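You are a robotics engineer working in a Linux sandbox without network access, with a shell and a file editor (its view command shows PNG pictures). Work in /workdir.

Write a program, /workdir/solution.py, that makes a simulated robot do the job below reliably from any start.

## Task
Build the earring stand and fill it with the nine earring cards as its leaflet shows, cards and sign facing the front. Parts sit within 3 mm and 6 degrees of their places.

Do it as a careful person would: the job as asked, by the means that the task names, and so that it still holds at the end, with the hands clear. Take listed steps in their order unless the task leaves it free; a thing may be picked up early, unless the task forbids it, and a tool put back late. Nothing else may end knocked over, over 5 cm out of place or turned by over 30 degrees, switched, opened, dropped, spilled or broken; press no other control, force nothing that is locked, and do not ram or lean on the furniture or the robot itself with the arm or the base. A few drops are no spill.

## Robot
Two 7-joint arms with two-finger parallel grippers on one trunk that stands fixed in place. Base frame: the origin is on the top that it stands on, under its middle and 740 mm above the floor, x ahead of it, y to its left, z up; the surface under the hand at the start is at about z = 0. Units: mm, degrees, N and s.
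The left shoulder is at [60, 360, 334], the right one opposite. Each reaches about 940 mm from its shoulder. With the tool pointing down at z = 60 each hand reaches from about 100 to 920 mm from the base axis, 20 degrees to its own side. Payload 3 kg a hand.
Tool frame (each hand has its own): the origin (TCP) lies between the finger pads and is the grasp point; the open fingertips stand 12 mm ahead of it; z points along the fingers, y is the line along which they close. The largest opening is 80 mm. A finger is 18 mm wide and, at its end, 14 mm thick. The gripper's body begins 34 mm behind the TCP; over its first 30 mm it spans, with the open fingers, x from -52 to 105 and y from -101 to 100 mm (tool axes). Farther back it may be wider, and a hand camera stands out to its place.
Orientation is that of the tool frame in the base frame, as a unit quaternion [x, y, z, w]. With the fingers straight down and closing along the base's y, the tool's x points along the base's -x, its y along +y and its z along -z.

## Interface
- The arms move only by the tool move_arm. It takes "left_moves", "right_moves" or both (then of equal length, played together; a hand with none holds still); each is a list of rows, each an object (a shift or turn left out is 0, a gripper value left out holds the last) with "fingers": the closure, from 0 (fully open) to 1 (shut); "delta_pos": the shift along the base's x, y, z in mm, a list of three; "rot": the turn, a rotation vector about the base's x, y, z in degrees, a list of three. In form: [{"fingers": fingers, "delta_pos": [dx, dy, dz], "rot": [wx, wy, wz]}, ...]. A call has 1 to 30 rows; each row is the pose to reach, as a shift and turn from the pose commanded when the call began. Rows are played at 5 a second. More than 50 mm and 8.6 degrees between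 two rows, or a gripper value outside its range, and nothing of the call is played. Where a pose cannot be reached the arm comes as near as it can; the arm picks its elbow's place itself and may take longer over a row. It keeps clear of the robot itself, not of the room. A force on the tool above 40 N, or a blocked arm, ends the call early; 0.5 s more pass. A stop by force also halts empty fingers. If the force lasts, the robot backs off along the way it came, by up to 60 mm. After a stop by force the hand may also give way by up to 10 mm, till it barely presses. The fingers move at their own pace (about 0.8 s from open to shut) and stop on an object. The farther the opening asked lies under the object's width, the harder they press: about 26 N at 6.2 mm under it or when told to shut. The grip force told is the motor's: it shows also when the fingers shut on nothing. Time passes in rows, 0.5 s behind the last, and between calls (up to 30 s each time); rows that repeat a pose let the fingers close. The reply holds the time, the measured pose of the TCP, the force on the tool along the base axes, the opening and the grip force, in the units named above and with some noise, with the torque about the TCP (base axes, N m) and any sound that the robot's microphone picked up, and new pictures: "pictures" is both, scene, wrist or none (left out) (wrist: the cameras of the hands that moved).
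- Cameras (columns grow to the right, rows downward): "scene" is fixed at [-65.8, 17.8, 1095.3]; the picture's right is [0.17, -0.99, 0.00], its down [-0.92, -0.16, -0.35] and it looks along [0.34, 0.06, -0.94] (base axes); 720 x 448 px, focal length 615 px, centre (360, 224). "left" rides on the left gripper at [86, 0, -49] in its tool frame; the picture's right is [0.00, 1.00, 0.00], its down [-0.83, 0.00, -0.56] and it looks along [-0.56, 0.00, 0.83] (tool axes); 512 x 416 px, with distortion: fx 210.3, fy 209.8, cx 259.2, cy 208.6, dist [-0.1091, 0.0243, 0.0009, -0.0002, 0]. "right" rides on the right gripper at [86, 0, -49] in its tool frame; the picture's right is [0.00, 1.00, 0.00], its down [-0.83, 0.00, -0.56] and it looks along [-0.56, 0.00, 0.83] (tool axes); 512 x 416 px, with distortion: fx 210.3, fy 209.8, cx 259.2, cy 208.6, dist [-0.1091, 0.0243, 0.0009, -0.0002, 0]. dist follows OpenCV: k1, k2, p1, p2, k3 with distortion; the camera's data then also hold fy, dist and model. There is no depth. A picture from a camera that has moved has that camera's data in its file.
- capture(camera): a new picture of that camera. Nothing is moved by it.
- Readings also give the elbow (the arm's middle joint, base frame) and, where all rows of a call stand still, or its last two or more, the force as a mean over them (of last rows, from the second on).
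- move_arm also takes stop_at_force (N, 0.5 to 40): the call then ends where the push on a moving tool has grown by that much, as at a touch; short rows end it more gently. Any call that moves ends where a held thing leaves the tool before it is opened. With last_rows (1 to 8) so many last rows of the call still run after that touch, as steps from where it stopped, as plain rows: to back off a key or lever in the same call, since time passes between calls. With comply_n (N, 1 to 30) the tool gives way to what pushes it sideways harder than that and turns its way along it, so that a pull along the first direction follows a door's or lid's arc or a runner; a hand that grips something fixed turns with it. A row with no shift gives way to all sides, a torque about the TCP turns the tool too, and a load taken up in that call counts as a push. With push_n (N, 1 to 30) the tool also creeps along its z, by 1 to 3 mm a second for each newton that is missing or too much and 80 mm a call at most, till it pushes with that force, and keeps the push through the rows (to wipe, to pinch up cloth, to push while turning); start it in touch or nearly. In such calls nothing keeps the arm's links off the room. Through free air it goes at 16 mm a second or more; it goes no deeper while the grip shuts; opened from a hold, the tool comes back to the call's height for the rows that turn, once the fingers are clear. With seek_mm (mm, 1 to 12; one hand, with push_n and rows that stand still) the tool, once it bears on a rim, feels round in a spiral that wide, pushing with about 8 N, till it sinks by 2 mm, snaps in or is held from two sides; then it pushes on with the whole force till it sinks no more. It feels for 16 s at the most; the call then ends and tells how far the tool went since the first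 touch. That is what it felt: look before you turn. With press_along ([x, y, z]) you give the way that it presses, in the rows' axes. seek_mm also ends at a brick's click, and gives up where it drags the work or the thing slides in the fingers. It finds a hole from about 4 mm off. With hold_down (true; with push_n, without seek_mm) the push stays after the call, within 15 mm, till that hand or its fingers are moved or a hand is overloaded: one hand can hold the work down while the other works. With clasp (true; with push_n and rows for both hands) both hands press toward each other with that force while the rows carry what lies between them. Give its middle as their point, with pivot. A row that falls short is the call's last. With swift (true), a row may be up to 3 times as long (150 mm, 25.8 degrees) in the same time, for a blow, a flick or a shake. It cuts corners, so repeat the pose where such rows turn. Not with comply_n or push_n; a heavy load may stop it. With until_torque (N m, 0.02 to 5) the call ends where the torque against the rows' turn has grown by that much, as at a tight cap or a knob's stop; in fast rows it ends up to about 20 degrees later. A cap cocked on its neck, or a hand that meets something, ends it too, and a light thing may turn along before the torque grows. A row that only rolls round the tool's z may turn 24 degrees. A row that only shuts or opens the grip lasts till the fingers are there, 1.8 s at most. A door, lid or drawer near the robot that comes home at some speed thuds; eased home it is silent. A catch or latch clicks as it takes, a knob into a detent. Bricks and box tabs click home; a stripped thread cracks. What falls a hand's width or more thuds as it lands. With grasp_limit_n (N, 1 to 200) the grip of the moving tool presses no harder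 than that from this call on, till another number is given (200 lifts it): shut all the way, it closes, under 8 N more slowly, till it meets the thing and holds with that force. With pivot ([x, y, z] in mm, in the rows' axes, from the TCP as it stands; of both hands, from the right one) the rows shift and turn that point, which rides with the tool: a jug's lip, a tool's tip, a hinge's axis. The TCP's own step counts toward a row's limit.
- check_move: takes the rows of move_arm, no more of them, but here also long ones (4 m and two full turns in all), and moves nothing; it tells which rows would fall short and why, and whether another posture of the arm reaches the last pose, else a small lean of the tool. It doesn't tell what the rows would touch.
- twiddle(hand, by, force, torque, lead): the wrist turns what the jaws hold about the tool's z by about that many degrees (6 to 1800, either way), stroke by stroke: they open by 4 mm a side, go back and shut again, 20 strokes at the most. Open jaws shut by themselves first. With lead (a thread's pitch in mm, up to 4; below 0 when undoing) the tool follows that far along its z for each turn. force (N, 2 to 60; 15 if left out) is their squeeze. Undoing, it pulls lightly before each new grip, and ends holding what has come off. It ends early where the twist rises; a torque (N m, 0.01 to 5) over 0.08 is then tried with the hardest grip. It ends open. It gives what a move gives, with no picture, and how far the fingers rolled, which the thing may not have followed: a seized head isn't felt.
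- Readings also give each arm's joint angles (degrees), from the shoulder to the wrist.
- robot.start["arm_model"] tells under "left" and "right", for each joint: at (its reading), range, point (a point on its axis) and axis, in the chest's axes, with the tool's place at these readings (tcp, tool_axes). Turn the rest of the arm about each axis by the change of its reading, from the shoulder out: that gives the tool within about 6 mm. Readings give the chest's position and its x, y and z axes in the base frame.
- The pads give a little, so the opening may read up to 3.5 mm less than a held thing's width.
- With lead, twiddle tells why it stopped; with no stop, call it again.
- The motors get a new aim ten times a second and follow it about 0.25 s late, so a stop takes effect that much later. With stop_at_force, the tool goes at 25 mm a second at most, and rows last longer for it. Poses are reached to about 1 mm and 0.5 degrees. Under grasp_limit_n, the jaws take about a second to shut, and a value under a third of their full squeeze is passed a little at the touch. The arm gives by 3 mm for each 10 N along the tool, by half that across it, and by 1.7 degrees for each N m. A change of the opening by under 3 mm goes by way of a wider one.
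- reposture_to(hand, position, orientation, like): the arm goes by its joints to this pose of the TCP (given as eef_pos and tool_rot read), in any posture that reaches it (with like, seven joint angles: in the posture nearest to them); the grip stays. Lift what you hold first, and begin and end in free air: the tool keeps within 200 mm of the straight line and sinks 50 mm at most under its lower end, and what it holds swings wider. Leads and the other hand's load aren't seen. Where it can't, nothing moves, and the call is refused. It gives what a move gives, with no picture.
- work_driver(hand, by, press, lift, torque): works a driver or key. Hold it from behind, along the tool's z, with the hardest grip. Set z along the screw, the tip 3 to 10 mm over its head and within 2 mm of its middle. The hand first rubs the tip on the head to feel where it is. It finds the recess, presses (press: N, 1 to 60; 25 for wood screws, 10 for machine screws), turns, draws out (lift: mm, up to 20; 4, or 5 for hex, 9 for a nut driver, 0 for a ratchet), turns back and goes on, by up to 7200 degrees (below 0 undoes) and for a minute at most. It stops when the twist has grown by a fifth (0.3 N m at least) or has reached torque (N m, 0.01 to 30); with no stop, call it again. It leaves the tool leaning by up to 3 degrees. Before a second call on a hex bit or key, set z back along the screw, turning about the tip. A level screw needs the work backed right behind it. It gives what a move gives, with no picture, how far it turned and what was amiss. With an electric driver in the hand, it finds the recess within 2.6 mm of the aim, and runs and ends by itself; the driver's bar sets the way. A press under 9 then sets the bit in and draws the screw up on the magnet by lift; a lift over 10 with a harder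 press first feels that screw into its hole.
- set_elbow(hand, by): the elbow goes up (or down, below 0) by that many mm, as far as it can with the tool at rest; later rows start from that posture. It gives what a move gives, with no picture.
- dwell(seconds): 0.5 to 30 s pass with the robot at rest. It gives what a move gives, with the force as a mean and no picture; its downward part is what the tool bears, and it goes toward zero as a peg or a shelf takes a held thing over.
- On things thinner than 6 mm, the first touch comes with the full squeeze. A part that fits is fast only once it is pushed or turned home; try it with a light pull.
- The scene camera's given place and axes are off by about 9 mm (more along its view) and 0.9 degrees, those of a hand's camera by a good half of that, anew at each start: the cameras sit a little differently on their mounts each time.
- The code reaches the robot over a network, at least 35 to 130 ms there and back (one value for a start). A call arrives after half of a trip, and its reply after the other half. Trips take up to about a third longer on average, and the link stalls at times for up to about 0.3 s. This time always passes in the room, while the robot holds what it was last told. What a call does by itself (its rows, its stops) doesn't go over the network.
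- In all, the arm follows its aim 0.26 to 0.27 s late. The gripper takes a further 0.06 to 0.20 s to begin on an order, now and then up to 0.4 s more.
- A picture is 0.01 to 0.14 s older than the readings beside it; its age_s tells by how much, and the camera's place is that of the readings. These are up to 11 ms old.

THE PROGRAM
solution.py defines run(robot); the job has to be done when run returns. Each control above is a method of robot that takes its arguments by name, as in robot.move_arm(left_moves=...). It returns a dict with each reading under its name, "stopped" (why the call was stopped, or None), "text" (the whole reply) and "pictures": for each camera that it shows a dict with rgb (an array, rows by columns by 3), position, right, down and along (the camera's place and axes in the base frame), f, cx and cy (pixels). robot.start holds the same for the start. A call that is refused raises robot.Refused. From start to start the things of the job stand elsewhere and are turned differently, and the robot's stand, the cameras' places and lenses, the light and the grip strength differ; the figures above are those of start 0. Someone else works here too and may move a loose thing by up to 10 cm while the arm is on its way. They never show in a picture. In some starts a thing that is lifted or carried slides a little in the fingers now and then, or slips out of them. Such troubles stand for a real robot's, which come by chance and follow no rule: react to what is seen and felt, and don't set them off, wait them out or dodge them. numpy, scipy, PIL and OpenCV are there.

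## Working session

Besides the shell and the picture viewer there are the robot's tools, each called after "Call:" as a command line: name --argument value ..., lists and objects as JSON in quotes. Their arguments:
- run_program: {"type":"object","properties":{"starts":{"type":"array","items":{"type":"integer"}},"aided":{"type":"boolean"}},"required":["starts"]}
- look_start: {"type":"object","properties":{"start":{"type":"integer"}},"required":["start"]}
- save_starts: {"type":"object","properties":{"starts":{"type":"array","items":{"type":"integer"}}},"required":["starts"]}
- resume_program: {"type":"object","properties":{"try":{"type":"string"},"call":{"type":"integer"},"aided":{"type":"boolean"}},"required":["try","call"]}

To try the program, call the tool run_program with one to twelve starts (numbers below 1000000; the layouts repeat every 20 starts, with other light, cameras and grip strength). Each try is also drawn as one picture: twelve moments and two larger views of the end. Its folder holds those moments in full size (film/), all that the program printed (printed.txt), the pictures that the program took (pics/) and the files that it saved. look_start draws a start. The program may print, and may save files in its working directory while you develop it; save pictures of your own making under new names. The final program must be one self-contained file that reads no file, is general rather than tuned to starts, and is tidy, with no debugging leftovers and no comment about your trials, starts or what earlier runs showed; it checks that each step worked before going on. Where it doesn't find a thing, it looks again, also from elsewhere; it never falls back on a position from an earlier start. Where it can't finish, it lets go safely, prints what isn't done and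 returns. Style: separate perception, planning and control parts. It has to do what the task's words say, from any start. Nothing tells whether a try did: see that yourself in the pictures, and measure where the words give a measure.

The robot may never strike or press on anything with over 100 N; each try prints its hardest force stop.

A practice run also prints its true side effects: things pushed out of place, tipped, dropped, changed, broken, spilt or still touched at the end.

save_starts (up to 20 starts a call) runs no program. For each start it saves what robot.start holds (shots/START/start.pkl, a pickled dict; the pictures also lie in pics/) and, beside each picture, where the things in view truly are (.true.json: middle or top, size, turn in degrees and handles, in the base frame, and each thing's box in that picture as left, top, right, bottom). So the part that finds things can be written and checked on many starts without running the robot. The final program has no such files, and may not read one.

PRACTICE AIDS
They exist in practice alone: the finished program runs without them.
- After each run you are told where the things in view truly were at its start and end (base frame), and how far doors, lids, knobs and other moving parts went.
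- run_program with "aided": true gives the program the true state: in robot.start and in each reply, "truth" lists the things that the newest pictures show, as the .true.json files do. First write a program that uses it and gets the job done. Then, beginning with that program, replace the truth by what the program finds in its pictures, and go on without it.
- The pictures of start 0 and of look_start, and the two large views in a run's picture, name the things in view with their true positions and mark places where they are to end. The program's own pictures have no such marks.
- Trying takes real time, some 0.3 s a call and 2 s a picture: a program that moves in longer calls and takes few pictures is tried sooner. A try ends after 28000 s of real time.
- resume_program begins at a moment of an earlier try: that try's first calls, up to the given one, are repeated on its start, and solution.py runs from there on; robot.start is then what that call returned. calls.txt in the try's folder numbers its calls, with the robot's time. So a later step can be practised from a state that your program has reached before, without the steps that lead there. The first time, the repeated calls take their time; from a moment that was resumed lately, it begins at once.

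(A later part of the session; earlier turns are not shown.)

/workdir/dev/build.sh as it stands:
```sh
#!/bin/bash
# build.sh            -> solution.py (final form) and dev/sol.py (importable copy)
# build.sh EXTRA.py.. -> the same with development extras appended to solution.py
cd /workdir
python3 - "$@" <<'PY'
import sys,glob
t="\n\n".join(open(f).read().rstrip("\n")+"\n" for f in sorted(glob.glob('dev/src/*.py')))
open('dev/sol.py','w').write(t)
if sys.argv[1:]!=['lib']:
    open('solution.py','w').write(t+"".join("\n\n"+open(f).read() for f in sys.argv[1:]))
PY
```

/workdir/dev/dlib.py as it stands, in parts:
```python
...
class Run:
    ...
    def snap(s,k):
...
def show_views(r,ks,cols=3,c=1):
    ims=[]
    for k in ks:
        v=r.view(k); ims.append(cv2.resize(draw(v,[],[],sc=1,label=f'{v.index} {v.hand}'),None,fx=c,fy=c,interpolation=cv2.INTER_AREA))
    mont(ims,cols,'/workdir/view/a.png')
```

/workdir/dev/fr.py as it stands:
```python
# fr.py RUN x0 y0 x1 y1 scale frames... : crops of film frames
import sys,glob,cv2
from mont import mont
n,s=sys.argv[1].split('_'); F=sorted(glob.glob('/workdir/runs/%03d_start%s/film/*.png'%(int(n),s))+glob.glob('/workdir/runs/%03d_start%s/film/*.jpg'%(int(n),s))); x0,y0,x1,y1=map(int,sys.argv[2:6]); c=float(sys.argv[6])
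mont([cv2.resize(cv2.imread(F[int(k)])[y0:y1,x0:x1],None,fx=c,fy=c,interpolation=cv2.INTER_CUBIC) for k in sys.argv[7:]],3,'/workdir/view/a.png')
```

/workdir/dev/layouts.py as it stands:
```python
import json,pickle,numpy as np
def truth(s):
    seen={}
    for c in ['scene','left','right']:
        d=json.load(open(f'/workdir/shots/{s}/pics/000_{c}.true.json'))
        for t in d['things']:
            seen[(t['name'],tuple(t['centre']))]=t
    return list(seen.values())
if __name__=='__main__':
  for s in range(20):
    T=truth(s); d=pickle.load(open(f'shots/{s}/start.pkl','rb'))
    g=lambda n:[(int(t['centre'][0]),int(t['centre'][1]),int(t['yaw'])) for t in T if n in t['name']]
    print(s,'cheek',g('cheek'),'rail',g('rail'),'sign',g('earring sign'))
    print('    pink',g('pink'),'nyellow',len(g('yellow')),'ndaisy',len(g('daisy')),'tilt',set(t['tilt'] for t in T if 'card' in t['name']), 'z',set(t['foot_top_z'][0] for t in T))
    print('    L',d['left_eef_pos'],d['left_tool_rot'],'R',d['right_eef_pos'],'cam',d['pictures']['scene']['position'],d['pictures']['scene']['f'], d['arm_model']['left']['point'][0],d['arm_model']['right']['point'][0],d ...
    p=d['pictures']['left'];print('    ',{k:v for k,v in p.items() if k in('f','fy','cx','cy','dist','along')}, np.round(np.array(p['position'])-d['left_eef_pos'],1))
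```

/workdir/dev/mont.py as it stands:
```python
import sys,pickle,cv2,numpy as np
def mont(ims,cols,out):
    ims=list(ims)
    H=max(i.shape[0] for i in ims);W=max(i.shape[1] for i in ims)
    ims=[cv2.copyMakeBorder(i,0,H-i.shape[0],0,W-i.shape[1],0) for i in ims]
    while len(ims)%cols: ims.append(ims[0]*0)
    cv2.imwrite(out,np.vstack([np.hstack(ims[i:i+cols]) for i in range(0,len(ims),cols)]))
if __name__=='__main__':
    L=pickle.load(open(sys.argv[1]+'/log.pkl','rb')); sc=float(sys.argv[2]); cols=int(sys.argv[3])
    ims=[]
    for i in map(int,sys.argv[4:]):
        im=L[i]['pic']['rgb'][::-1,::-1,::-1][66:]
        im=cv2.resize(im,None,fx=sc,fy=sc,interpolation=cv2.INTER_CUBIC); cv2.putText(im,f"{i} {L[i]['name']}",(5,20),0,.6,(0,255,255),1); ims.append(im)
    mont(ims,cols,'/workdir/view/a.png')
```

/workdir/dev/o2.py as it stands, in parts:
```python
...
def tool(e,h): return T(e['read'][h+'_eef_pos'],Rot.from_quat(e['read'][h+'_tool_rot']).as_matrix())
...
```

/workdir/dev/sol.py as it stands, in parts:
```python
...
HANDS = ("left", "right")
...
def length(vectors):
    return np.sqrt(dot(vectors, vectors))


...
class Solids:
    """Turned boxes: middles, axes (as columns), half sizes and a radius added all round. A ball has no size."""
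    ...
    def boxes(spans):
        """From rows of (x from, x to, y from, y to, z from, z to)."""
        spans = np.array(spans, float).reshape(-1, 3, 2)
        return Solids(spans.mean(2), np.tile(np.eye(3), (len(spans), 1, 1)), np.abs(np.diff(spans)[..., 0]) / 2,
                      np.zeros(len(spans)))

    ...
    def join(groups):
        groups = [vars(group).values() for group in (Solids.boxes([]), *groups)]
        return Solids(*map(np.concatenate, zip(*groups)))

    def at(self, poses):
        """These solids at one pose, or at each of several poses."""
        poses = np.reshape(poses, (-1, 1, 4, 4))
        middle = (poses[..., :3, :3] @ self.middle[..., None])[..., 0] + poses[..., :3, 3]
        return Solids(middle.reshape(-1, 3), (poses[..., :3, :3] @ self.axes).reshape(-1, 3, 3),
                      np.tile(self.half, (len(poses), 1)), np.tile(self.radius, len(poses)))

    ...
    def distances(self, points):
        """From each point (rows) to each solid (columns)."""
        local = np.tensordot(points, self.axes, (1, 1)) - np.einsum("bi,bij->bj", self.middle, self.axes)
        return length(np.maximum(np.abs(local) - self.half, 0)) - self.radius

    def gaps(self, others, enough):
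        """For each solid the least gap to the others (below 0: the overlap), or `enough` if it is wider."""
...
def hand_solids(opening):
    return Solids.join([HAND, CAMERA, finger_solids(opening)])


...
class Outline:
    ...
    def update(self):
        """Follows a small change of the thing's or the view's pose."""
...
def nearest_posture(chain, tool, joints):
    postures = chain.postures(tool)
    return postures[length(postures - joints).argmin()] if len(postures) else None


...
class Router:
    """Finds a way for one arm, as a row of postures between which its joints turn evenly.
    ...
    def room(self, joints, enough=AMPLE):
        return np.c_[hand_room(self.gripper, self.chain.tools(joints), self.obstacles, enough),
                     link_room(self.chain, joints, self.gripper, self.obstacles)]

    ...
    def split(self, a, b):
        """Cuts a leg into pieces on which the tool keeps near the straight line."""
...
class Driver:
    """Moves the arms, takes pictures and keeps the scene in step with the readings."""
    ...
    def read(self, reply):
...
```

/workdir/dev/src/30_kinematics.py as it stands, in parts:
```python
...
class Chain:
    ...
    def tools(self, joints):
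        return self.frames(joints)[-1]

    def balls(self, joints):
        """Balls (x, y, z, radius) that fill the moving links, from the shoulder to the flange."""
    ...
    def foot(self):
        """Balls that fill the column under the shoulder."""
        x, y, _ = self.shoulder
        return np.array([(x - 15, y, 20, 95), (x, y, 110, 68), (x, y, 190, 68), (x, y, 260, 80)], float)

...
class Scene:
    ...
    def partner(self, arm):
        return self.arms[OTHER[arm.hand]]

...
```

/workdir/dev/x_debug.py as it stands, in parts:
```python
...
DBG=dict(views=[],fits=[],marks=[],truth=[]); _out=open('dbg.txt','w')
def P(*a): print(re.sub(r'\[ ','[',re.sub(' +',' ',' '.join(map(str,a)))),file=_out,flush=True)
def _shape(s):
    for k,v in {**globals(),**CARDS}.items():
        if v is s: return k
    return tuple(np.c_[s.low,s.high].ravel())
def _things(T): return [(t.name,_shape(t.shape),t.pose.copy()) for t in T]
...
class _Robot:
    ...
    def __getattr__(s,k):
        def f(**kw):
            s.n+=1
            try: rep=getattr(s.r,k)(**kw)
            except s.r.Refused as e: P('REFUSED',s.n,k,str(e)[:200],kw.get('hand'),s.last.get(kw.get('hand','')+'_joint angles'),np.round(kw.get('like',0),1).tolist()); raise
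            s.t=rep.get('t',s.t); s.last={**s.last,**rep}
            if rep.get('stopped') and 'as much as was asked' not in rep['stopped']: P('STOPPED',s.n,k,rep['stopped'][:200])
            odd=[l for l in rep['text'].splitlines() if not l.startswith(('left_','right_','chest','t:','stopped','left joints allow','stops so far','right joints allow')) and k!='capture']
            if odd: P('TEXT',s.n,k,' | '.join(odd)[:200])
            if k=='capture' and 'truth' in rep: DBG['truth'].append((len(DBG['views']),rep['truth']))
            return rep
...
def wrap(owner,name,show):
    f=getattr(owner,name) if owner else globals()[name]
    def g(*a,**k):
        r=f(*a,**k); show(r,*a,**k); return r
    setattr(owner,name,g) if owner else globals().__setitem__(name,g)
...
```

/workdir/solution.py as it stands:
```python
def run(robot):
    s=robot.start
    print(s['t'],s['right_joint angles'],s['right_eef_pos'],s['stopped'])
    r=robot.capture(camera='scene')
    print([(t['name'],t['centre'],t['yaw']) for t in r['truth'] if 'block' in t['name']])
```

```bash
cd /workdir; cat > dev/gaps.py <<'E'
from dlib import *
NAMES='sh sh up80 up160 up240 el el f300 f220 f140 f140 f70 f70 w w w l-35 l20 l65'.split()
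def near_list(sc,arm,J,k=4):
    ch=arm.chain; b=ch.balls(J)[0]; T=ch.tools(J)[0]; o=sc.partner(arm); g=hand_solids(arm.opening).at(T)
    oth=[('Ofoot%d'%i,x) for i,x in enumerate(o.chain.foot())]+[('O'+n,x) for n,x in zip(NAMES,o.chain.balls(o.joints)[0])]
    own=[('foot%d'%i,x) for i,x in enumerate(ch.foot())]+list(zip(NAMES[:5],b[:5]))
    out=[]; mast=Solids.boxes([(-70,45,-45,45,0,1200)]); GN='h0 h1 h2 knob cam cam2 f f f f f f'.split()
    for n,x in oth+own:
        for i in range(0 if n[0]=='O' else 9,len(b)): out.append((length(b[i,:3]-x[:3])-b[i,3]-x[3],NAMES[i],n))
        d=g.distances(x[None,:3])[0]-x[3]; out.append((d.min(),GN[d.argmin()],n))
    out+=[(d,n,'mast') for d,n in zip(mast.distances(b[:,:3])[:,0]-b[:,3],NAMES)]+[(d,n,'mast') for d,n in zip(g.gaps(mast,300),GN)]
    return ' '.join('%s~%s:%d'%(a,c,d) for d,a,c in sorted(out)[:k])
if __name__=='__main__':
  for n,ks in(('17_3',(12,13)),('17_4',(14,15)),('17_17',(14,15,16,21,23,24,25))):
    r=Run(n)
    for k in ks:
        sc,_,_=r.snap(k); a=sc.arms['right']; print(n,k,a.joints.round(),a.tool[:3,3].round(),near_list(sc,a,a.joints))
  sc,_,_=Run('17_19').snap(0); a=sc.arms['right']
  for j in([24,-15,-5,165,74,51,-35],[17.1,5.2,3.2,164,105.2,58.8,-25.5],[-80,56.9,86.9,166.2,-25.3,14.2,37.5]): print(a.chain.tools(j)[0][:3,3],near_list(sc,a,np.array(j,float)))
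  T=a.chain.tools([-80,56.9,86.9,166.2,-25.3,14.2,37.5])[0]; j=nearest_posture(a.chain,T,np.array([24,-15,-5,165,74,51,-35.])); print(j,near_list(sc,a,j))
E
dev/py dev/gaps.py
```

```text
17_3 12 [ 58.  35.  16. 107. -15.  32.   5.] [243. 278. 108.] h2~Ofoot3:20 h2~Ofoot2:28 w~Osh:31 l-35~Osh:33
17_3 13 [ 54.  36.  20. 107. -20.  32.   8.] [243. 278. 108.] h2~Ofoot3:20 h2~Ofoot2:27 l-35~Osh:32 l20~Osh:36
17_4 14 [ 64.  29.  10. 118. -26.  18.  31.] [222. 262. 121.] h2~Ofoot3:10 h1~Ofoot2:20 h2~Osh:21 l20~Osh:24
17_4 15 [  56.   30.   18.  118.  -34.   19. -143.] [225. 260. 122.] h2~Ofoot3:14 h2~Osh:22 h1~Ofoot2:23 l20~Osh:28
17_17 14 [ 31.  51.  53.  97. -45.  64.  36.] [235. 255. 116.] h2~Ofoot3:19 l-35~Osh:25 l20~Osh:28 w~Osh:30
17_17 15 [ 17.  34.  52.  95. -35.  70.  36.] [417. 187. 259.] h2~Osh:159 el~mast:173 w~Osh:183 sh~mast:187
17_17 16 [ 30.  41.  46.  95. -30.  55.  25.] [307. 277. 187.] h2~Osh:44 w~Osh:74 h1~Ofoot3:79 l65~Osh:95
17_17 21 [  44.   62.   41.   80.  -57.   42. -144.] [263. 382.  79.] h2~Ofoot2:16 l-35~Osh:22 h2~Ofoot1:29 h2~Ofoot3:29
17_17 23 [ 24.  31.  48.  85. -43.  57.  27.] [450. 276. 377.] el~mast:145 h2~Osh:175 f140~mast:183 l-35~Ow:187
17_17 24 [ 32.  62.  58.  88. -64.  57.  41.] [260. 335. 112.] h2~Ofoot3:12 h2~Ofoot2:21 l-35~Osh:23 w~Osh:26
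17_17 25 [ 30.  65.  62.  87. -66.  60.  40.] [250. 338. 120.] h2~Ofoot3:4 h2~Ofoot2:14 w~Osh:21 l-35~Osh:22
[ 342.35 -150.9   184.51] f140~up80:38 f70~up80:64 f140~up160:71 f70~sh:73
[ 326.91 -124.85  107.16] f140~up80:41 w~foot3:61 f70~up80:69 f140~up160:74
[ 357.32 -100.58  196.71] f70~sh:41 f140~sh:51 w~sh:56 f140~up80:67
[ 52.72 -13.07 -25.42 160.03  76.69  43.51 -31.  ] f140~up80:57 f140~sh:77 f70~sh:77 w~sh:83
```

```bash
cd /workdir; dev/py - <<'E'
s=open('dev/x_debug.py').read()
s=s.replace("""            s.n+=1
""","""            s.n+=1; rec=dict(n=s.n,k=k,kw=kw,before={h:s.last[h+'_joint angles'] for h in HANDS},snap=len(DBG.get('snaps',[]))-1); DBG.setdefault('calls',[]).append(rec)
""").replace("""            if rep.get('stopped') and""","""            rec.update(after={h:s.last[h+'_joint angles'] for h in HANDS},t=s.t,stopped=rep.get('stopped'),short=re.findall('arm would meet [^;]*',rep['text']))
            if k=='reposture_to' and not rep['stopped'] and np.abs(np.subtract(kw['like'],rec['after'][kw['hand']])).max()>4: P('NOTE unlike',s.n,np.round(kw['like']),np.round(rec['after'][kw['hand']]))
            if rep.get('stopped') and""")
open('dev/x_debug.py','w').write(s)
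E
cat > dev/x_one.py <<'E'
_rp=Driver.reposture
def rp(s,arm,j):
    r=_rp(s,arm,j)
    if s.robot.n>=73: raise SystemError('enough')
    return r
Driver.reposture=rp
wrap(Router,'route',lambda r,s,g: r is not None and P('  ROUTE',np.round([s.start]+r).tolist(),'snap',snap('route')))
E
dev/build.sh dev/x_debug.py dev/x_job.py dev/x_tmp.py dev/x_one.py
```

```text
(no output)
```

Call:
run_program --starts '[19]' --aided true

```text
start 19: the program ran to its end; ended at 137 s after 73 calls; force stops 0; side effects: ds cheek0 is still touched; picture: runs/019_start19/film.png
truly, at the start (base frame, mm): stepped cheek middle [365.0, -232.0, 66.0], turned -98.0 degrees; sign post middle [464.0, -246.0, 112.0], turned -98.0 degrees; stepped cheek middle [359.0, -275.0, 66.0], turned -98.0 degrees; sign post middle [458.0, -290.0, 112.0], turned -98.0 degrees; slotted rail middle [358.0, -348.0, 10.0], turned 5.0 degrees; slotted rail middle [192.0, -474.0, 10.0], turned -177.0 degrees; slotted rail middle [535.0, -400.0, 10.0], turned 1.0 degrees; earring sign middle [382.0, 246.0, 18.0], turned -96.0 degrees; pink drop earring card middle [182.0, 211.0, 38.0], turned -121.0 degrees; daisy earring card middle [212.0, 261.0, 38.0], turned -121.0 degrees; pink drop earring card middle [221.0, 188.0, 38.0], turned -121.0 degrees; daisy earring card middle [251.0, 238.0, 38.0], turned -121.0 degrees; yellow hoop earring card middle [152.0, 160.0, 38.0], turned -121.0 degrees; daisy earring card middle [290.0, 215.0, 38.0], turned -121.0 degrees; yellow hoop earring card middle [190.0, 137.0, 38.0], turned -121.0 degrees; pink drop earring card middle [259.0, 164.0, 38.0], turned -121.0 degrees
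truly, at the end (base frame, mm): stepped cheek middle [322.0, 27.0, 106.0], turned -90.0 degrees; sign post middle [394.0, -262.0, 112.0], turned -98.0 degrees; stepped cheek middle [292.0, -286.0, 66.0], turned -100.0 degrees; sign post middle [387.0, -305.0, 112.0], turned -101.0 degrees; slotted rail middle [358.0, -348.0, 10.0], turned 5.0 degrees; slotted rail middle [192.0, -474.0, 10.0], turned -177.0 degrees; slotted rail middle [535.0, -400.0, 10.0], turned 1.0 degrees; pink drop earring card middle [182.0, 211.0, 38.0], turned -121.0 degrees; daisy earring card middle [212.0, 261.0, 38.0], turned -121.0 degrees; pink drop earring card middle [221.0, 188.0, 38.0], turned -121.0 degrees; daisy earring card middle [251.0, 238.0, 38.0], turned -121.0 degrees; yellow hoop earring card middle [152.0, 160.0, 38.0], turned -121.0 degrees; yellow hoop earring card middle [190.0, 137.0, 38.0], turned -121.0 degrees; pink drop earring card middle [259.0, 164.0, 38.0], turned -121.0 degrees; yellow hoop earring card middle [229.0, 114.0, 38.0], turned -121.0 degrees; earring stand base middle [330.0, -70.0, 13.0], turned -90.0 degrees
CRASH SystemError('enough')
```

```bash
cd /workdir; grep -E "ROUTE|NOTE" runs/019_start19/dbg.txt | tail -3 | sed 's/\.0//g'
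```

```text
NOTE unlike 68 [66. 2. -14. 156. -19. 18. 71.] [59. 2. -7. 156. -20. 18. 71.]
 ROUTE [[-38, -40, -1, 122, -1, 98, -29], [-37, -32, -2, 101, -1, 111, -29], [-58, 15, 54, 124, -11, 46, 16], [-69, 38, 81, 135, -16, 14, 39], [-80, 62, 109, 147, -21, -19, 61], [-80, 58, 86, 166, -27, 14, 39], [-70, 56, 73, 165, -28, 6, 33]] snap 22
NOTE unlike 72 [-80. 62. 109. 147. -21. -19. 61.] [40. -26. -20. 137. 114. 38. -31.]
```

```bash
cd /workdir; dev/py - <<'E'
from gaps import *
r=Run('19_19'); sc,_,_=r.snap(22); a=sc.arms['right']
for j in np.linspace([-69, 38, 81, 135, -16, 14, 39], [-80, 62, 109, 147, -21, -19, 61],4): print(a.chain.tools(j)[0][:3,3],near_list(sc,a,j),Router(sc,a).room(j,200))
print([ (c['n'],c['t']) for c in r.d['calls'][-6:]])
r=Run('17_16'); print(open(r.dir+'/dbg.txt').read().split('== left card on the top')[1].split('TROUBLE')[0][:3300])
E
dev/py dev/fr.py 17_5 300 120 560 320 1.5 6 7 8 9 10 11; ls runs/017_start5/film | tr '\n' ' '; sed -n '66,76p' runs/017_start5/calls.txt | tr '\n' ';'
```

```text
[ 625.45 -193.23  258.71] f140~up80:189 f140~up160:190 f140~sh:190 f140~up240:193 [[ 75.02 101.18]]
[ 611.57 -144.97  331.55] f140~sh:173 f140~up80:174 f140~up160:179 f140~up240:185 [[88.63 90.02]]
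[ 587.64 -125.37  426.49] f140~sh:158 f140~up80:159 f140~up160:167 f70~sh:168 [[117.65 105.94]]
[ 550.15 -138.71  531.06] f140~up80:143 f140~sh:144 f70~sh:151 f140~up160:155 [[168.04 140.4 ]]
[(68, 122.2), (69, 124.1), (70, 126.5), (71, 128.0), (72, 132.1), (73, 136.9)]
 rail call 204 t 366.2 snap 5
REFUSED 205 reposture_to it found no way there; nothing moved left [-88.0, 67.7, 51.7, 161.1, -122.4, -16.1, 98.0] [-97.5, 49.9, 77.2, 164.7, -117.0, -27.1, 117.0]
REFUSED 207 reposture_to it found no way there; nothing moved left [-90.9, 55.2, 63.3, 165.5, -113.5, -23.3, 101.8] [-97.5, 49.9, 77.2, 164.7, -117.0, -27.1, 117.0]
 plan hoop card [289.26 258.88 5. ] right grasp [0. 0. 67.] [0. 0. -1.] 0.0 cost 0.2 [63. 40. 7. 101. -7. 39. -7.]
 SEEN 41 card 1.0 225 0.80; sign 0.8 257 0.94
 fit73 card block [41] [-0.46 -0.18 0. -0. -0. -0.22] agree 0.80 doubt 0.74
 glide 219 r togo [-0.32 0.04 0.2 ] off [0.32 -0.04 -0.2 ] [-0.07 0.09 -0.18] F [-0.5, 0.5, -0.2] w 21.5
 grip True 1.3 F [0.1, 0.2, -0.2]
 fit74 base [43, 42] [0.57 -0.65 -0. -0. 0. -0.54] agree 0.60 doubt 0.54
 fit75 hoop card [43, 42] [-1.22 0.1 -0.67 0.07 -0.03 0.34] agree 0.61 doubt 0.74
 MARK hoop card [np.float64(0.874074074074074), None]
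 glide 233 r togo [0.03 -0.03 0.52] off [-0.03 0.03 -0.52] [-0.04 0.18 0.26] F [-0.9, -0.2, 0.7] w 1.3
 glide 234 r togo [-0.23 0.38 -0.1 ] off [0.23 -0.38 0.1 ] [-0.03 0.15 -0.22] F [0.3, 0.3, 0.3] w 1.3
 SEEN 44 base 1.0 259 0.54; card 1.0 413 0.84
 SEEN 45 base 0.9 250 0.50
 fit76 base [44, 45] [-0.11 -0.13 -0. -0. -0. 0. ] agree 0.57 doubt 0.55
 fit77 hoop card [44, 45] [0. 0. 0. 0. 0. 0.] agree 0.34 doubt 1.38
== middle card on the top rail call 239 t 425.1 snap 6
 plan drop card [342.46 309.76 5. ] right grasp [0. 0. 67.] [0. 0.14 -0.99] 0.0 cost 0.2 [65. 47. 2. 89. 1. 36. -15.]
 SEEN 46 card 1.0 191 0.79; sign 1.0 200 0.95
 fit78 card block [46] [-0.37 0.34 0. 0. -0. -0.09] agree 0.82 doubt 0.69
 glide 251 r togo [-0.02 0.33 -0.5 ] off [0.02 -0.33 0.5 ] [0.13 -0.04 0.37] F [-0.2, -0.2, -0.2] w 21.5
 grip True 1.1 F [-0.3, 0.6, 0.1]
 fit79 base [48, 47] [0.17 0.46 -0. -0. 0. 0.15] agree 0.63 doubt 0.51
 fit80 drop card [48, 47] [-1.04 0.16 -0.97 0.11 -0.31 0.3 ] agree 0.86 doubt 0.77
 MARK drop card [np.float64(0.5895522388059702), None]
 glide 261 r togo [-0.31 -0.12 0.09] off [0.31 0.12 -0.09] [0.12 0.19 -0. ] F [0.0, 0.0, 0.5] w 1.1
 glide 262 r togo [0.52 0.29 -0.13] off [-0.52 -0.29 0.13] [0.29 0.15 -0.07] F [0.1, -0.3, 0.5] w 1.1
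 SEEN 49 base 1.0 262 0.54; card 0.8 457 0.91; sign 1.0 440 0.95
 SEEN 50 base 1.0 278 0.56
 fit81 base [49, 50] [-0.47 0.17 -0. -0. -0. 0.11] agree 0.59 doubt 0.51
 fit82 drop card [49, 50] [0. 0. 0. 0. 0. 0.] agree 0.52 doubt 1.49
== right card on the top rail call 267 t 475.7 snap 7
 plan hoop card [243.71 266.39 5. ] right grasp [0. 0. 67.] [0. 0.14 -0.99] 0.0 cost 0.3 [62. 37. 12. 109. -13. 26. 1.]
 SEEN 51 card 1.0 224 0.83; sign 1.0 280 0.94
 fit83 card block [51] [0.23 -0.38 0. -0. -0. 0.13] agree 0.83 doubt 0.75
 glide 277 r togo [-0.15 0.09 0.5 ] off [0.15 -0.09 -0.5 ] [-0.04 -0.16 -0.09] F [-0.1, -0.2, 0.9] w 21.5
 grip True 1.3 F [0.6, 0.3, 0.0]
 fit84 base [53, 52] [0.07 -0.22 -0. -0. 0. 0.19] agree 0.62 doubt 0.54
 fit85 hoop card [53, 52] [-0.38 0.16 1.57 0.1 -0.02 0.09] agree 0.89 doubt 0.77
 MARK hoop card [np.float64(0.8962962962962961), None]
 glide 288 r togo [0.07 -0.01 0.09] off [-0.07 0.01 -0.09] [0.06 0.25 -0.08] F [0.1, -0.2, -0.2] w 1.3
 glide 289 r TOUCH togo [-0.93 -0.21 -9.53] off [0.44 0.21 -0.02] [0.06 -0.05 0.04] F [1.0, 0.3, 0.8] w 1.3
 circle o
00_0s.png 01_13s.png 02_29s.png 03_40s.png 04_67s.png 05_80s.png 06_102s.png 07_115s.png 08_138s.png 09_154s.png 10_183s.png 11_200s.png 66 118.1 s move_arm;67 119.4 s move_arm;68 121.9 s move_arm;69 123.4 s dwell;70 124.3 s reposture_to;71 127.3 s reposture_to;72 130.4 s reposture_to;73 132.0 s move_arm;74 134.2 s reposture_to;75 135.2 s dwell;76 135.3 s capture;
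```

View /workdir/view/a.png

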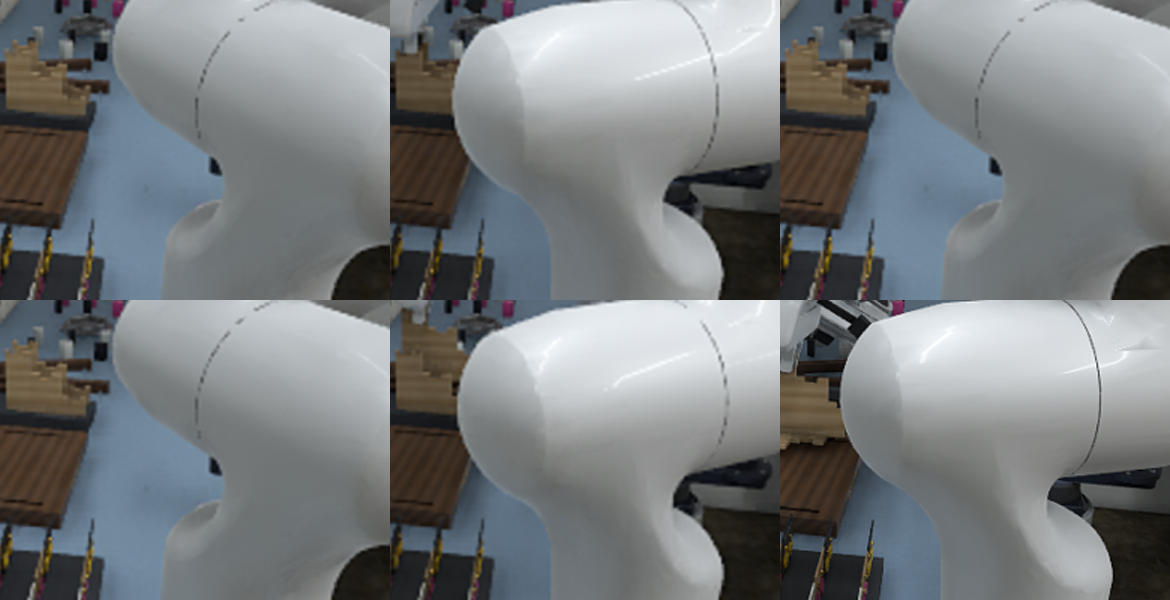

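```bash
cd /workdir; sed -n '/^== left cheek/,/^== left card/p' runs/017_start16/dbg.txt | grep -E "==|fit.*(base|cheek|rail)|TOUCH|REFUS" | cut -c1-150; dev/py - <<'E'
from dlib import *
r=Run('17_16'); show_views(r,[19,20,34,35,38,39],3,.8)
E
```

```text
== left cheek call 56 t 96.9 snap 0
 fit49 base [18, 17] [-0.12 -0.38 -0. 0. -0. 0.02] agree 0.97 doubt 0.56
 fit50 cheek [18, 17] [0.01 -0.26 -0.29 -0.59 -0.22 -0.01] agree 0.94 doubt 0.61
 fit51 base [19, 20] [-0.02 -0.53 -0. 0. -0. 0.1 ] agree 0.64 doubt 0.55
 fit52 cheek [19, 20] [0. 0. 0. 0. 0. 0.] agree 0.39 doubt 1.20
== right cheek call 80 t 138.5 snap 1
 fit54 base [23, 22] [0.2 0.7 0. 0. -0. -0.12] agree 0.74 doubt 0.69
 fit55 cheek [23, 22] [0.32 -0.26 -0.31 -0.19 -0.27 0.11] agree 0.93 doubt 0.47
 fit56 base [24, 25] [-0.11 0.07 -0. 0. 0. 0.01] agree 0.79 doubt 0.64
 fit57 cheek [24, 25] [0.36 0.28 -0.17 0.11 -0.14 -0.13] agree 0.91 doubt 0.67
== bottom rail call 106 t 183.1 snap 2
 fit58 rail [26] [-0.37 0.14 0. 0. 0. 0.17] agree 0.86 doubt 0.72
 fit59 base [28, 27] [0.02 -0.1 0. 0. -0. 0.09] agree 0.66 doubt 0.66
 fit60 rail [28, 27] [-0.13 -0.2 -0.12 0. -0.11 0.08] agree 0.78 doubt 0.58
 fit61 base [29, 30] [0.25 0.25 -0. -0. -0. 0.12] agree 0.67 doubt 0.63
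 fit62 rail [29, 30] [0.39 0.1 -2.87 -1.85 0.21 0.06] agree 0.79 doubt 0.71
== middle rail call 135 t 246.1 snap 3
 fit63 rail [31] [0.35 0.03 -0. -0. -0. 0.03] agree 0.92 doubt 0.81
 fit64 base [33, 32] [0.09 0.2 0. -0. 0. -0.13] agree 0.74 doubt 0.49
 fit65 rail [33, 32] [0.17 -0.32 -0.69 -0.07 -0.01 0.11] agree 0.65 doubt 0.55
 fit66 base [34, 35] [-0.17 0.12 -0. -0. 0. -0.01] agree 0.60 doubt 0.49
 fit67 rail [34, 35] [1.2 -1.55 -17.37 -11. -2.31 0.55] agree 0.78 doubt 1.33
== top rail call 169 t 310.4 snap 4
 fit68 rail [36] [0.18 -0.32 -0. -0. 0. 0.04] agree 0.93 doubt 0.73
REFUSED 189 reposture_to it found no way there; nothing moved left [-79.2, 25.0, 54.6, 154.0, -86.6, 1.6, 80.5] [-97.3, 49.6, 77.2, 164.6, -116.7, -27
REFUSED 191 reposture_to it found no way there; nothing moved left [-94.9, 25.2, 71.3, 158.3, -72.0, 5.7, 66.8] [-88.1, 68.2, 52.3, 160.4, -124.8, -15
REFUSED 193 reposture_to it found no way there; nothing moved left [-91.7, 57.0, 63.8, 164.8, -116.6, -21.8, 104.7] [-88.1, 68.2, 52.3, 160.4, -124.8,
 fit69 base [38, 37] [-0.59 0.22 -0. -0. -0. -0.13] agree 0.73 doubt 0.52
 fit70 rail [38, 37] [-0.29 0.27 0.31 0.06 -0.24 -0.04] agree 0.77 doubt 0.51
 fit71 base [39, 40] [-0. 0.65 -0. -0. -0. 0.22] agree 0.61 doubt 0.50
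 fit72 rail [39, 40] [0. 0. 0. 0. 0. 0.] agree 0.53 doubt 1.42
== left card on the top rail call 204 t 366.2 snap 5
```

View /workdir/view/a.png

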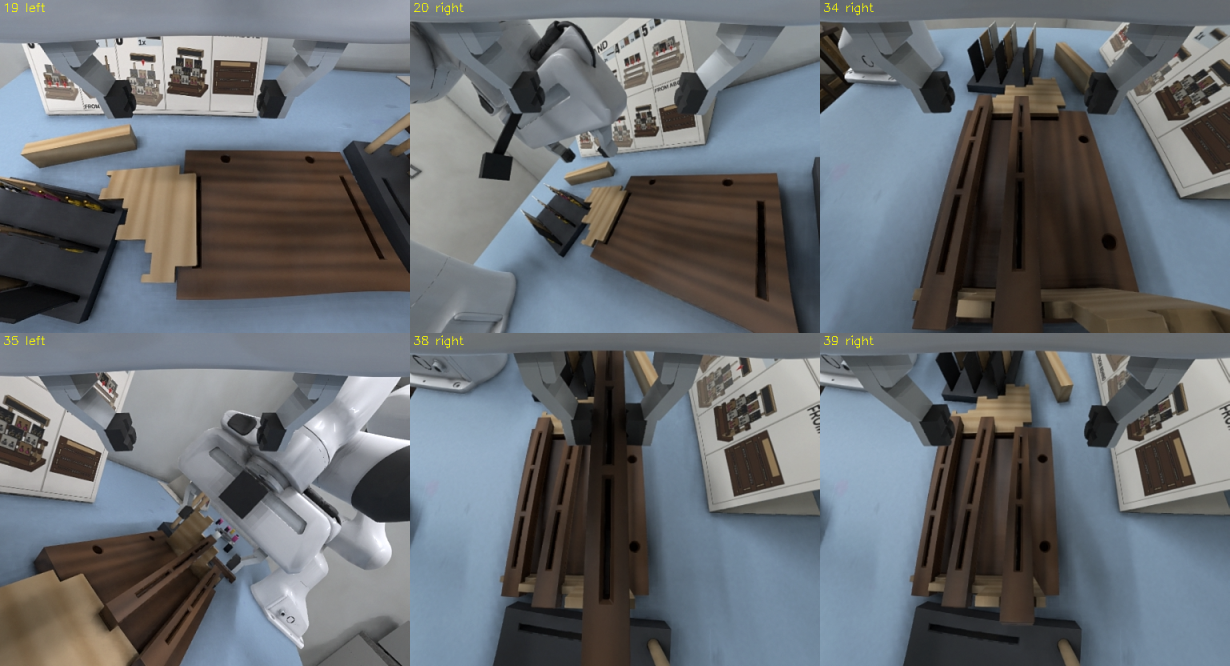

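```bash
cd /workdir; sed -n '/^== left cheek/,/^== right cheek/p' runs/017_start16/dbg.txt | grep -v SEEN | cut -c1-170; sed -n '62,80p' runs/017_start16/calls.txt | tr '\n' ';'; echo; echo; sed -n '/^== right card on the middle/,$p' runs/017_start10/dbg.txt | grep -v -E "SEEN|MARK|FINAL" | cut -c1-150 | awk 'NR<12 || NR>38'; echo;  sed -n '/^== middle card on the bottom/,$p' runs/017_start3/dbg.txt | grep -v -E "SEEN|MARK|FINAL" | cut -c1-150 | head -18
```

```text
== left cheek call 56 t 96.9 snap 0
 plan cheek [318.53 -128.04 6. ] left grasp [32. 0. 107.] [0. 0. -1.] 0.0 cost 2.7 [56. 23. 3. 123. -2. 34. 55.]
 fit48 parts block [16] [0.13 -0.15 0. 0. -0. 0.03] agree 0.92 doubt 0.68
 glide 63 l togo [-0.22 0.02 0.5 ] off [0.22 -0.02 -0.5 ] [0.11 -0.01 -0.08] F [0.1, -0.4, -0.6] w 25.7
 grip True 5.7 F [0.6, 0.2, -0.8]
 fit49 base [18, 17] [-0.12 -0.38 -0. 0. -0. 0.02] agree 0.97 doubt 0.56
 fit50 cheek [18, 17] [0.01 -0.26 -0.29 -0.59 -0.22 -0.01] agree 0.94 doubt 0.61
 glide 74 l togo [-0.38 0.43 -0.19] off [0.38 -0.43 0.19] [0.13 -0. -0.06] F [-0.1, 0.1, -0.3] w 5.7
 glide 75 l togo [-0.68 0.03 -1.89] off [0.68 -0.03 1.89] [0.13 -0. -0.06] F [-1.6, 1.0, 5.3] w 5.7
 fit51 base [19, 20] [-0.02 -0.53 -0. 0. -0. 0.1 ] agree 0.64 doubt 0.55
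 fit52 cheek [19, 20] [0. 0. 0. 0. 0. 0.] agree 0.39 doubt 1.20
== right cheek call 80 t 138.5 snap 1
62 107.0 s move_arm;63 110.0 s move_arm;64 111.5 s move_arm;65 114.5 s move_arm;66 115.6 s reposture_to;67 117.5 s reposture_to;68 120.7 s reposture_to;69 123.2 s reposture_to;70 124.7 s reposture_to;71 125.8 s dwell;72 125.9 s capture;73 126.0 s capture;74 128.1 s move_arm;75 132.6 s move_arm;76 134.4 s move_arm;77 136.9 s move_arm;78 138.5 s move_arm;79 138.6 s capture;80 138.8 s capture;

== right card on the middle rail call 328 t 583.2 snap 13
 plan daisy card [315.48 308.95 5. ] right grasp [0. 0. 67.] [0. 0. -1.] 0.0 cost 0.8 [56. 50. 17. 84. -18. 48. -27.]
 fit96 card block [66] [0.07 -0.17 0. -0. -0. -0.08] agree 0.91 doubt 0.70
 glide 341 r togo [-0.17 0.1 0.2 ] off [0.17 -0.1 -0.2 ] [0.21 0.27 -0.14] F [-0.5, 0.0, -0.3] w 21.9
 grip True 1.3 F [0.1, -0.1, -0.5]
 fit97 base [68, 67] [0.31 0.62 0. -0. -0. -0.06] agree 0.84 doubt 0.53
 fit98 daisy card [68, 67] [-0.14 -1.16 0.08 0.24 0.23 1.73] agree 0.87 doubt 0.76
 glide 352 r togo [0.9 -0.11 0.26] off [-0.9 0.11 -0.26] [-0.16 -0.15 -0.2 ] F [-0.5, 0.2, 0.2] w 1.3
 glide 353 r TOUCH togo [-2.32 -0.41 -11.45] off [-0.23 0.41 0.05] [0.09 -0.3 -0.04] F [0.0, -0.1, -0.1] w 1.3
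 circle off [0.07 -0.19 0.45] F [1.3, 0.4, 0.9]
 glide 355 r TOUCH togo [-2.82 -0.01 -9.95] off [0.27 0.01 0.35] [0.18 -0.54 -0.2 ] F [0.7, 0.1, 0.7] w 1.3
 glide 388 r TOUCH togo [-2.7 -0.73 -10.6 ] off [0.3 0.73 -0.07] [0.1 -5.74 -0.32] F [-0.7, 1.0, 1.5] w 1.3
 circle off [1.3 0.03 1.63] F [-1.0, 0.2, 4.8]
 glide 390 r TOUCH togo [-3.7 -0.33 -10.6 ] off [1.3 0.33 1.73] [0.02 -5.99 0.08] F [0.1, -0.9, 1.7] w 1.3
TROUBLE in deliver the right hand did not get through snap 14
END cpu 56 s, 79 views, 391 calls, t 691

== middle card on the bottom rail call 413 t 674.5 snap 18
REFUSED 417 reposture_to it found no way there; nothing moved right [50.5, 7.8, 3.0, 119.2, -13.0, 17.3, -8.4] [38.5, 63.7, 52.8, 77.2, -59.1, 49.5, 2
 plan daisy card [265.62 394.06 5. ] right grasp [0. 0. 67.] [0. 0.28 -0.96] 0.0 cost 2.3 [42. 67. 46. 75. -59. 44. 23.]
 fit103 card block [74] [0.11 -0.34 -0. -0. -0. 0.26] agree 0.79 doubt 0.74
 glide 424 r togo [0.53 -0.43 -0.6 ] off [-0.53 0.43 0.6 ] [-0.14 0.1 -0. ] F [-0.2, -0.3, 0.4] w 21.9
 grip True 1.4 F [-0.2, 0.1, -0.4]
 fit104 base [76, 75] [0.15 -0.06 0. 0. -0. -0.03] agree 0.77 doubt 0.50
 fit105 daisy card [76, 75] [-0. 0.18 0.82 0.16 0.67 0.55] agree 0.94 doubt 1.36
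 glide 437 r togo [1.14 -0.01 0.49] off [-1.14 0.01 -0.49] [0.07 0.15 -0.25] F [-0.9, -0.6, -0.4] w 1.4
 glide 438 r TOUCH togo [2.53 -0.21 -11.09] off [-1.15 0.21 -0.14] [0.07 0.15 -0.25] F [-0.2, 0.7, 0.3] w 1.4
 circle off [0.05 0.11 0.66] F [0.0, 0.3, -0.8]
 glide 440 r TOUCH togo [1.33 -0.11 -9.69] off [0.05 0.11 0.26] [0.07 0.15 -0.25] F [-0.8, -0.6, -0.1] w 1.4
 fit106 base [77, 78] [-0.27 0.01 0. 0. -0. -0.04] agree 0.75 doubt 0.50
 fit107 daisy card [77, 78] [0.07 -0.13 0.54 0.15 0.47 0.1 ] agree 0.94 doubt 1.58
 glide 444 r togo [-0.94 0.05 -0.39] off [0.94 -0.05 0.39] [-0.07 -0.03 0.01] F [-0.3, -0.1, 0.5] w 1.4
 glide 445 r TOUCH togo [1.05 -0.65 -9.18] off [0.08 0.65 0.01] [0.01 -0.11 0. ] F [-0.3, 0.1, 0.1] w 1.4
 circle off [-0.12 0.35 1.31] F [0.3, 0.1, 1.9]
 glide 447 r TOUCH togo [1.15 -0.15 -7.88] off [-0.02 0.15 0.51] [0.01 -0.11 0. ] F [0.6, -0.1, -0.1] w 1.4
```

```bash
cd /workdir; cat > solution.py <<'E'
def run(robot):
    s=robot.start
    def show(s):
        r=robot.capture(camera='right')
        print(s['t'],s['left_eef_pos'],s['left_width'],s['left_wrist_force'],s['stopped'],[(t['centre'],t['tilt']) for t in r['truth'] if 'cheek' in t['name']])
    show(s)
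    show(robot.move_arm(left_moves=[{'fingers':1-18/80}]*2))
    for k in range(3): show(robot.move_arm(left_moves=[{'delta_pos':[0,0,6]},{'delta_pos':[0,0,13]}]))
E
```

```text
(no output)
```

Call:
resume_program --try "017_start16" --call 75 --aided true

```text
start 16: the program ran to its end; ended at 138 s after 9 calls; force stops 0; side effects: none; picture: runs/020_start16/film.png
truly, at the start (base frame, mm): stepped cheek middle [319.0, -128.0, 66.0], turned -96.0 degrees; sign post middle [418.0, -138.0, 112.0], turned -96.0 degrees; stepped cheek middle [314.0, -172.0, 66.0], turned -96.0 degrees; sign post middle [414.0, -182.0, 112.0], turned -96.0 degrees; slotted rail middle [316.0, -253.0, 10.0], turned -177.0 degrees; slotted rail middle [409.0, -300.0, 10.0], turned -3.0 degrees; slotted rail middle [381.0, -367.0, 10.0], turned -13.0 degrees; earring sign middle [428.0, 306.0, 18.0], turned 104.0 degrees; pink drop earring card middle [250.0, 325.0, 38.0], turned -99.0 degrees; daisy earring card middle [259.0, 383.0, 38.0], turned -99.0 degrees; pink drop earring card middle [294.0, 318.0, 38.0], turned -99.0 degrees; daisy earring card middle [304.0, 376.0, 38.0], turned -99.0 degrees; yellow hoop earring card middle [240.0, 267.0, 38.0], turned -99.0 degrees; daisy earring card middle [348.0, 369.0, 38.0], turned -99.0 degrees; yellow hoop earring card middle [285.0, 260.0, 38.0], turned -99.0 degrees; pink drop earring card middle [339.0, 311.0, 38.0], turned -99.0 degrees
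truly, at the end (base frame, mm): stepped cheek middle [322.0, 127.0, 66.0], turned -90.0 degrees; sign post middle [418.0, -138.0, 112.0], turned -96.0 degrees; stepped cheek middle [314.0, -171.0, 66.0], turned -96.0 degrees; slotted rail middle [316.0, -253.0, 10.0], turned -177.0 degrees; slotted rail middle [409.0, -300.0, 10.0], turned -3.0 degrees; slotted rail middle [381.0, -367.0, 10.0], turned -13.0 degrees; earring sign middle [428.0, 306.0, 18.0], turned 104.0 degrees; pink drop earring card middle [250.0, 325.0, 38.0], turned -99.0 degrees; daisy earring card middle [259.0, 383.0, 38.0], turned -99.0 degrees; pink drop earring card middle [294.0, 318.0, 38.0], turned -99.0 degrees; daisy earring card middle [304.0, 376.0, 38.0], turned -99.0 degrees; yellow hoop earring card middle [240.0, 267.0, 38.0], turned -99.0 degrees; daisy earring card middle [348.0, 369.0, 38.0], turned -99.0 degrees; yellow hoop earring card middle [285.0, 260.0, 38.0], turned -99.0 degrees; pink drop earring card middle [339.0, 311.0, 38.0], turned -99.0 degrees; yellow hoop earring card middle [329.0, 253.0, 38.0], turned -99.0 degrees
132.6 [354.5, 126.9, 112.5] 5.6 [-1.0, 1.3, 5.3] None [([322.0, 127.0, 66.0], 0), ([314.0, -171.0, 66.0], 0)]
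134.6 [354.5, 127.2, 112.4] 16.8 [-0.5, 1.7, -0.7] None [([322.0, 124.0, 66.0], 3), ([314.0, -171.0, 66.0], 0)]
135.7 [353.9, 126.8, 123.9] 17.5 [-0.5, 0.6, 0.1] None [([322.0, 127.0, 66.0], 0), ([314.0, -171.0, 66.0], 0)]
136.9 [354.1, 126.8, 136.3] 17.5 [0.1, 0.4, -0.4] None [([322.0, 127.0, 66.0], 0), ([314.0, -171.0, 66.0], 0)]
138.0 [353.8, 126.9, 149.2] 17.5 [0.4, 0.2, 0.2] None [([322.0, 127.0, 66.0], 0), ([314.0, -171.0, 66.0], 0)]
```

```bash
cd /workdir; cat > solution.py <<'E'
def run(robot):
    s=robot.start
    def show(s):
        r=robot.capture(camera='right'); robot.capture(camera='left')
        print(s['t'],s['left_eef_pos'],s['left_width'],s['left_grasp_force'],s['left_wrist_force'],s['stopped'],[(t['centre'],t['tilt']) for t in r['truth'] if 'cheek' in t['name']][0])
    show(s)
    for k in range(3): show(robot.move_arm(left_moves=[{'delta_pos':[0,0,6]},{'delta_pos':[0,0,13]}]))
E
for d in runs/017_start{16,26,8}; do awk 'NR==FNR{t[$1]=$2;next} /glide/{n=$2} /fit.*base/{if(n&&g){printf "%.1f ", t[n+1]-t[n]}; n=0} /grip/{n=0;g=1}' $d/calls.txt $d/dbg.txt; echo; done
```

```text
1.8 1.7 1.3 1.2 0.1 4.4 4.0 2.9 2.8 2.8 2.8 2.8 2.8 0.0 
1.2 1.6 1.7 1.3 2.2 0.1 0.0 0.1 0.0 0.1 0.1 0.1 0.1 0.0 0.1 0.0 0.0 
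1.2 1.6 1.4 1.2 2.2 0.0 0.1 0.1 2.8 0.1 1.5 0.1 0.1 0.0 0.0 
```

Call:
resume_program --try "017_start16" --call 76 --aided true

```text
start 16: the program ran to its end; ended at 139 s after 11 calls; force stops 0; side effects: none; picture: runs/021_start16/film.png
truly, at the start (base frame, mm): stepped cheek middle [319.0, -128.0, 66.0], turned -96.0 degrees; sign post middle [418.0, -138.0, 112.0], turned -96.0 degrees; stepped cheek middle [314.0, -172.0, 66.0], turned -96.0 degrees; sign post middle [414.0, -182.0, 112.0], turned -96.0 degrees; slotted rail middle [316.0, -253.0, 10.0], turned -177.0 degrees; slotted rail middle [409.0, -300.0, 10.0], turned -3.0 degrees; slotted rail middle [381.0, -367.0, 10.0], turned -13.0 degrees; earring sign middle [428.0, 306.0, 18.0], turned 104.0 degrees; pink drop earring card middle [250.0, 325.0, 38.0], turned -99.0 degrees; daisy earring card middle [259.0, 383.0, 38.0], turned -99.0 degrees; pink drop earring card middle [294.0, 318.0, 38.0], turned -99.0 degrees; daisy earring card middle [304.0, 376.0, 38.0], turned -99.0 degrees; yellow hoop earring card middle [240.0, 267.0, 38.0], turned -99.0 degrees; daisy earring card middle [348.0, 369.0, 38.0], turned -99.0 degrees; yellow hoop earring card middle [285.0, 260.0, 38.0], turned -99.0 degrees; pink drop earring card middle [339.0, 311.0, 38.0], turned -99.0 degrees
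truly, at the end (base frame, mm): stepped cheek middle [322.0, 127.0, 66.0], turned -90.0 degrees; sign post middle [418.0, -138.0, 112.0], turned -96.0 degrees; stepped cheek middle [314.0, -171.0, 66.0], turned -96.0 degrees; sign post middle [414.0, -181.0, 112.0], turned -96.0 degrees; slotted rail middle [316.0, -253.0, 10.0], turned -177.0 degrees; slotted rail middle [409.0, -300.0, 10.0], turned -3.0 degrees; slotted rail middle [381.0, -367.0, 10.0], turned -13.0 degrees; earring sign middle [428.0, 306.0, 18.0], turned 104.0 degrees; pink drop earring card middle [250.0, 325.0, 38.0], turned -99.0 degrees; daisy earring card middle [259.0, 383.0, 38.0], turned -99.0 degrees; pink drop earring card middle [294.0, 318.0, 38.0], turned -99.0 degrees; daisy earring card middle [304.0, 376.0, 38.0], turned -99.0 degrees; yellow hoop earring card middle [240.0, 267.0, 38.0], turned -99.0 degrees; daisy earring card middle [348.0, 369.0, 38.0], turned -99.0 degrees; yellow hoop earring card middle [285.0, 260.0, 38.0], turned -99.0 degrees; pink drop earring card middle [339.0, 311.0, 38.0], turned -99.0 degrees
134.4 [354.5, 127.2, 112.4] 17.1 0.1 [0.2, 2.8, 0.0] None ([322.0, 124.0, 66.0], 3)
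135.7 [353.7, 126.8, 123.8] 17.3 0.0 [0.1, -0.6, -0.6] None ([322.0, 128.0, 66.0], 1)
137.0 [353.9, 126.8, 136.7] 17.3 0.0 [-0.2, 0.0, 0.8] None ([322.0, 127.0, 66.0], 0)
138.3 [354.0, 126.9, 149.6] 17.3 0.1 [0.5, 0.4, -0.2] None ([322.0, 127.0, 66.0], 0)
```

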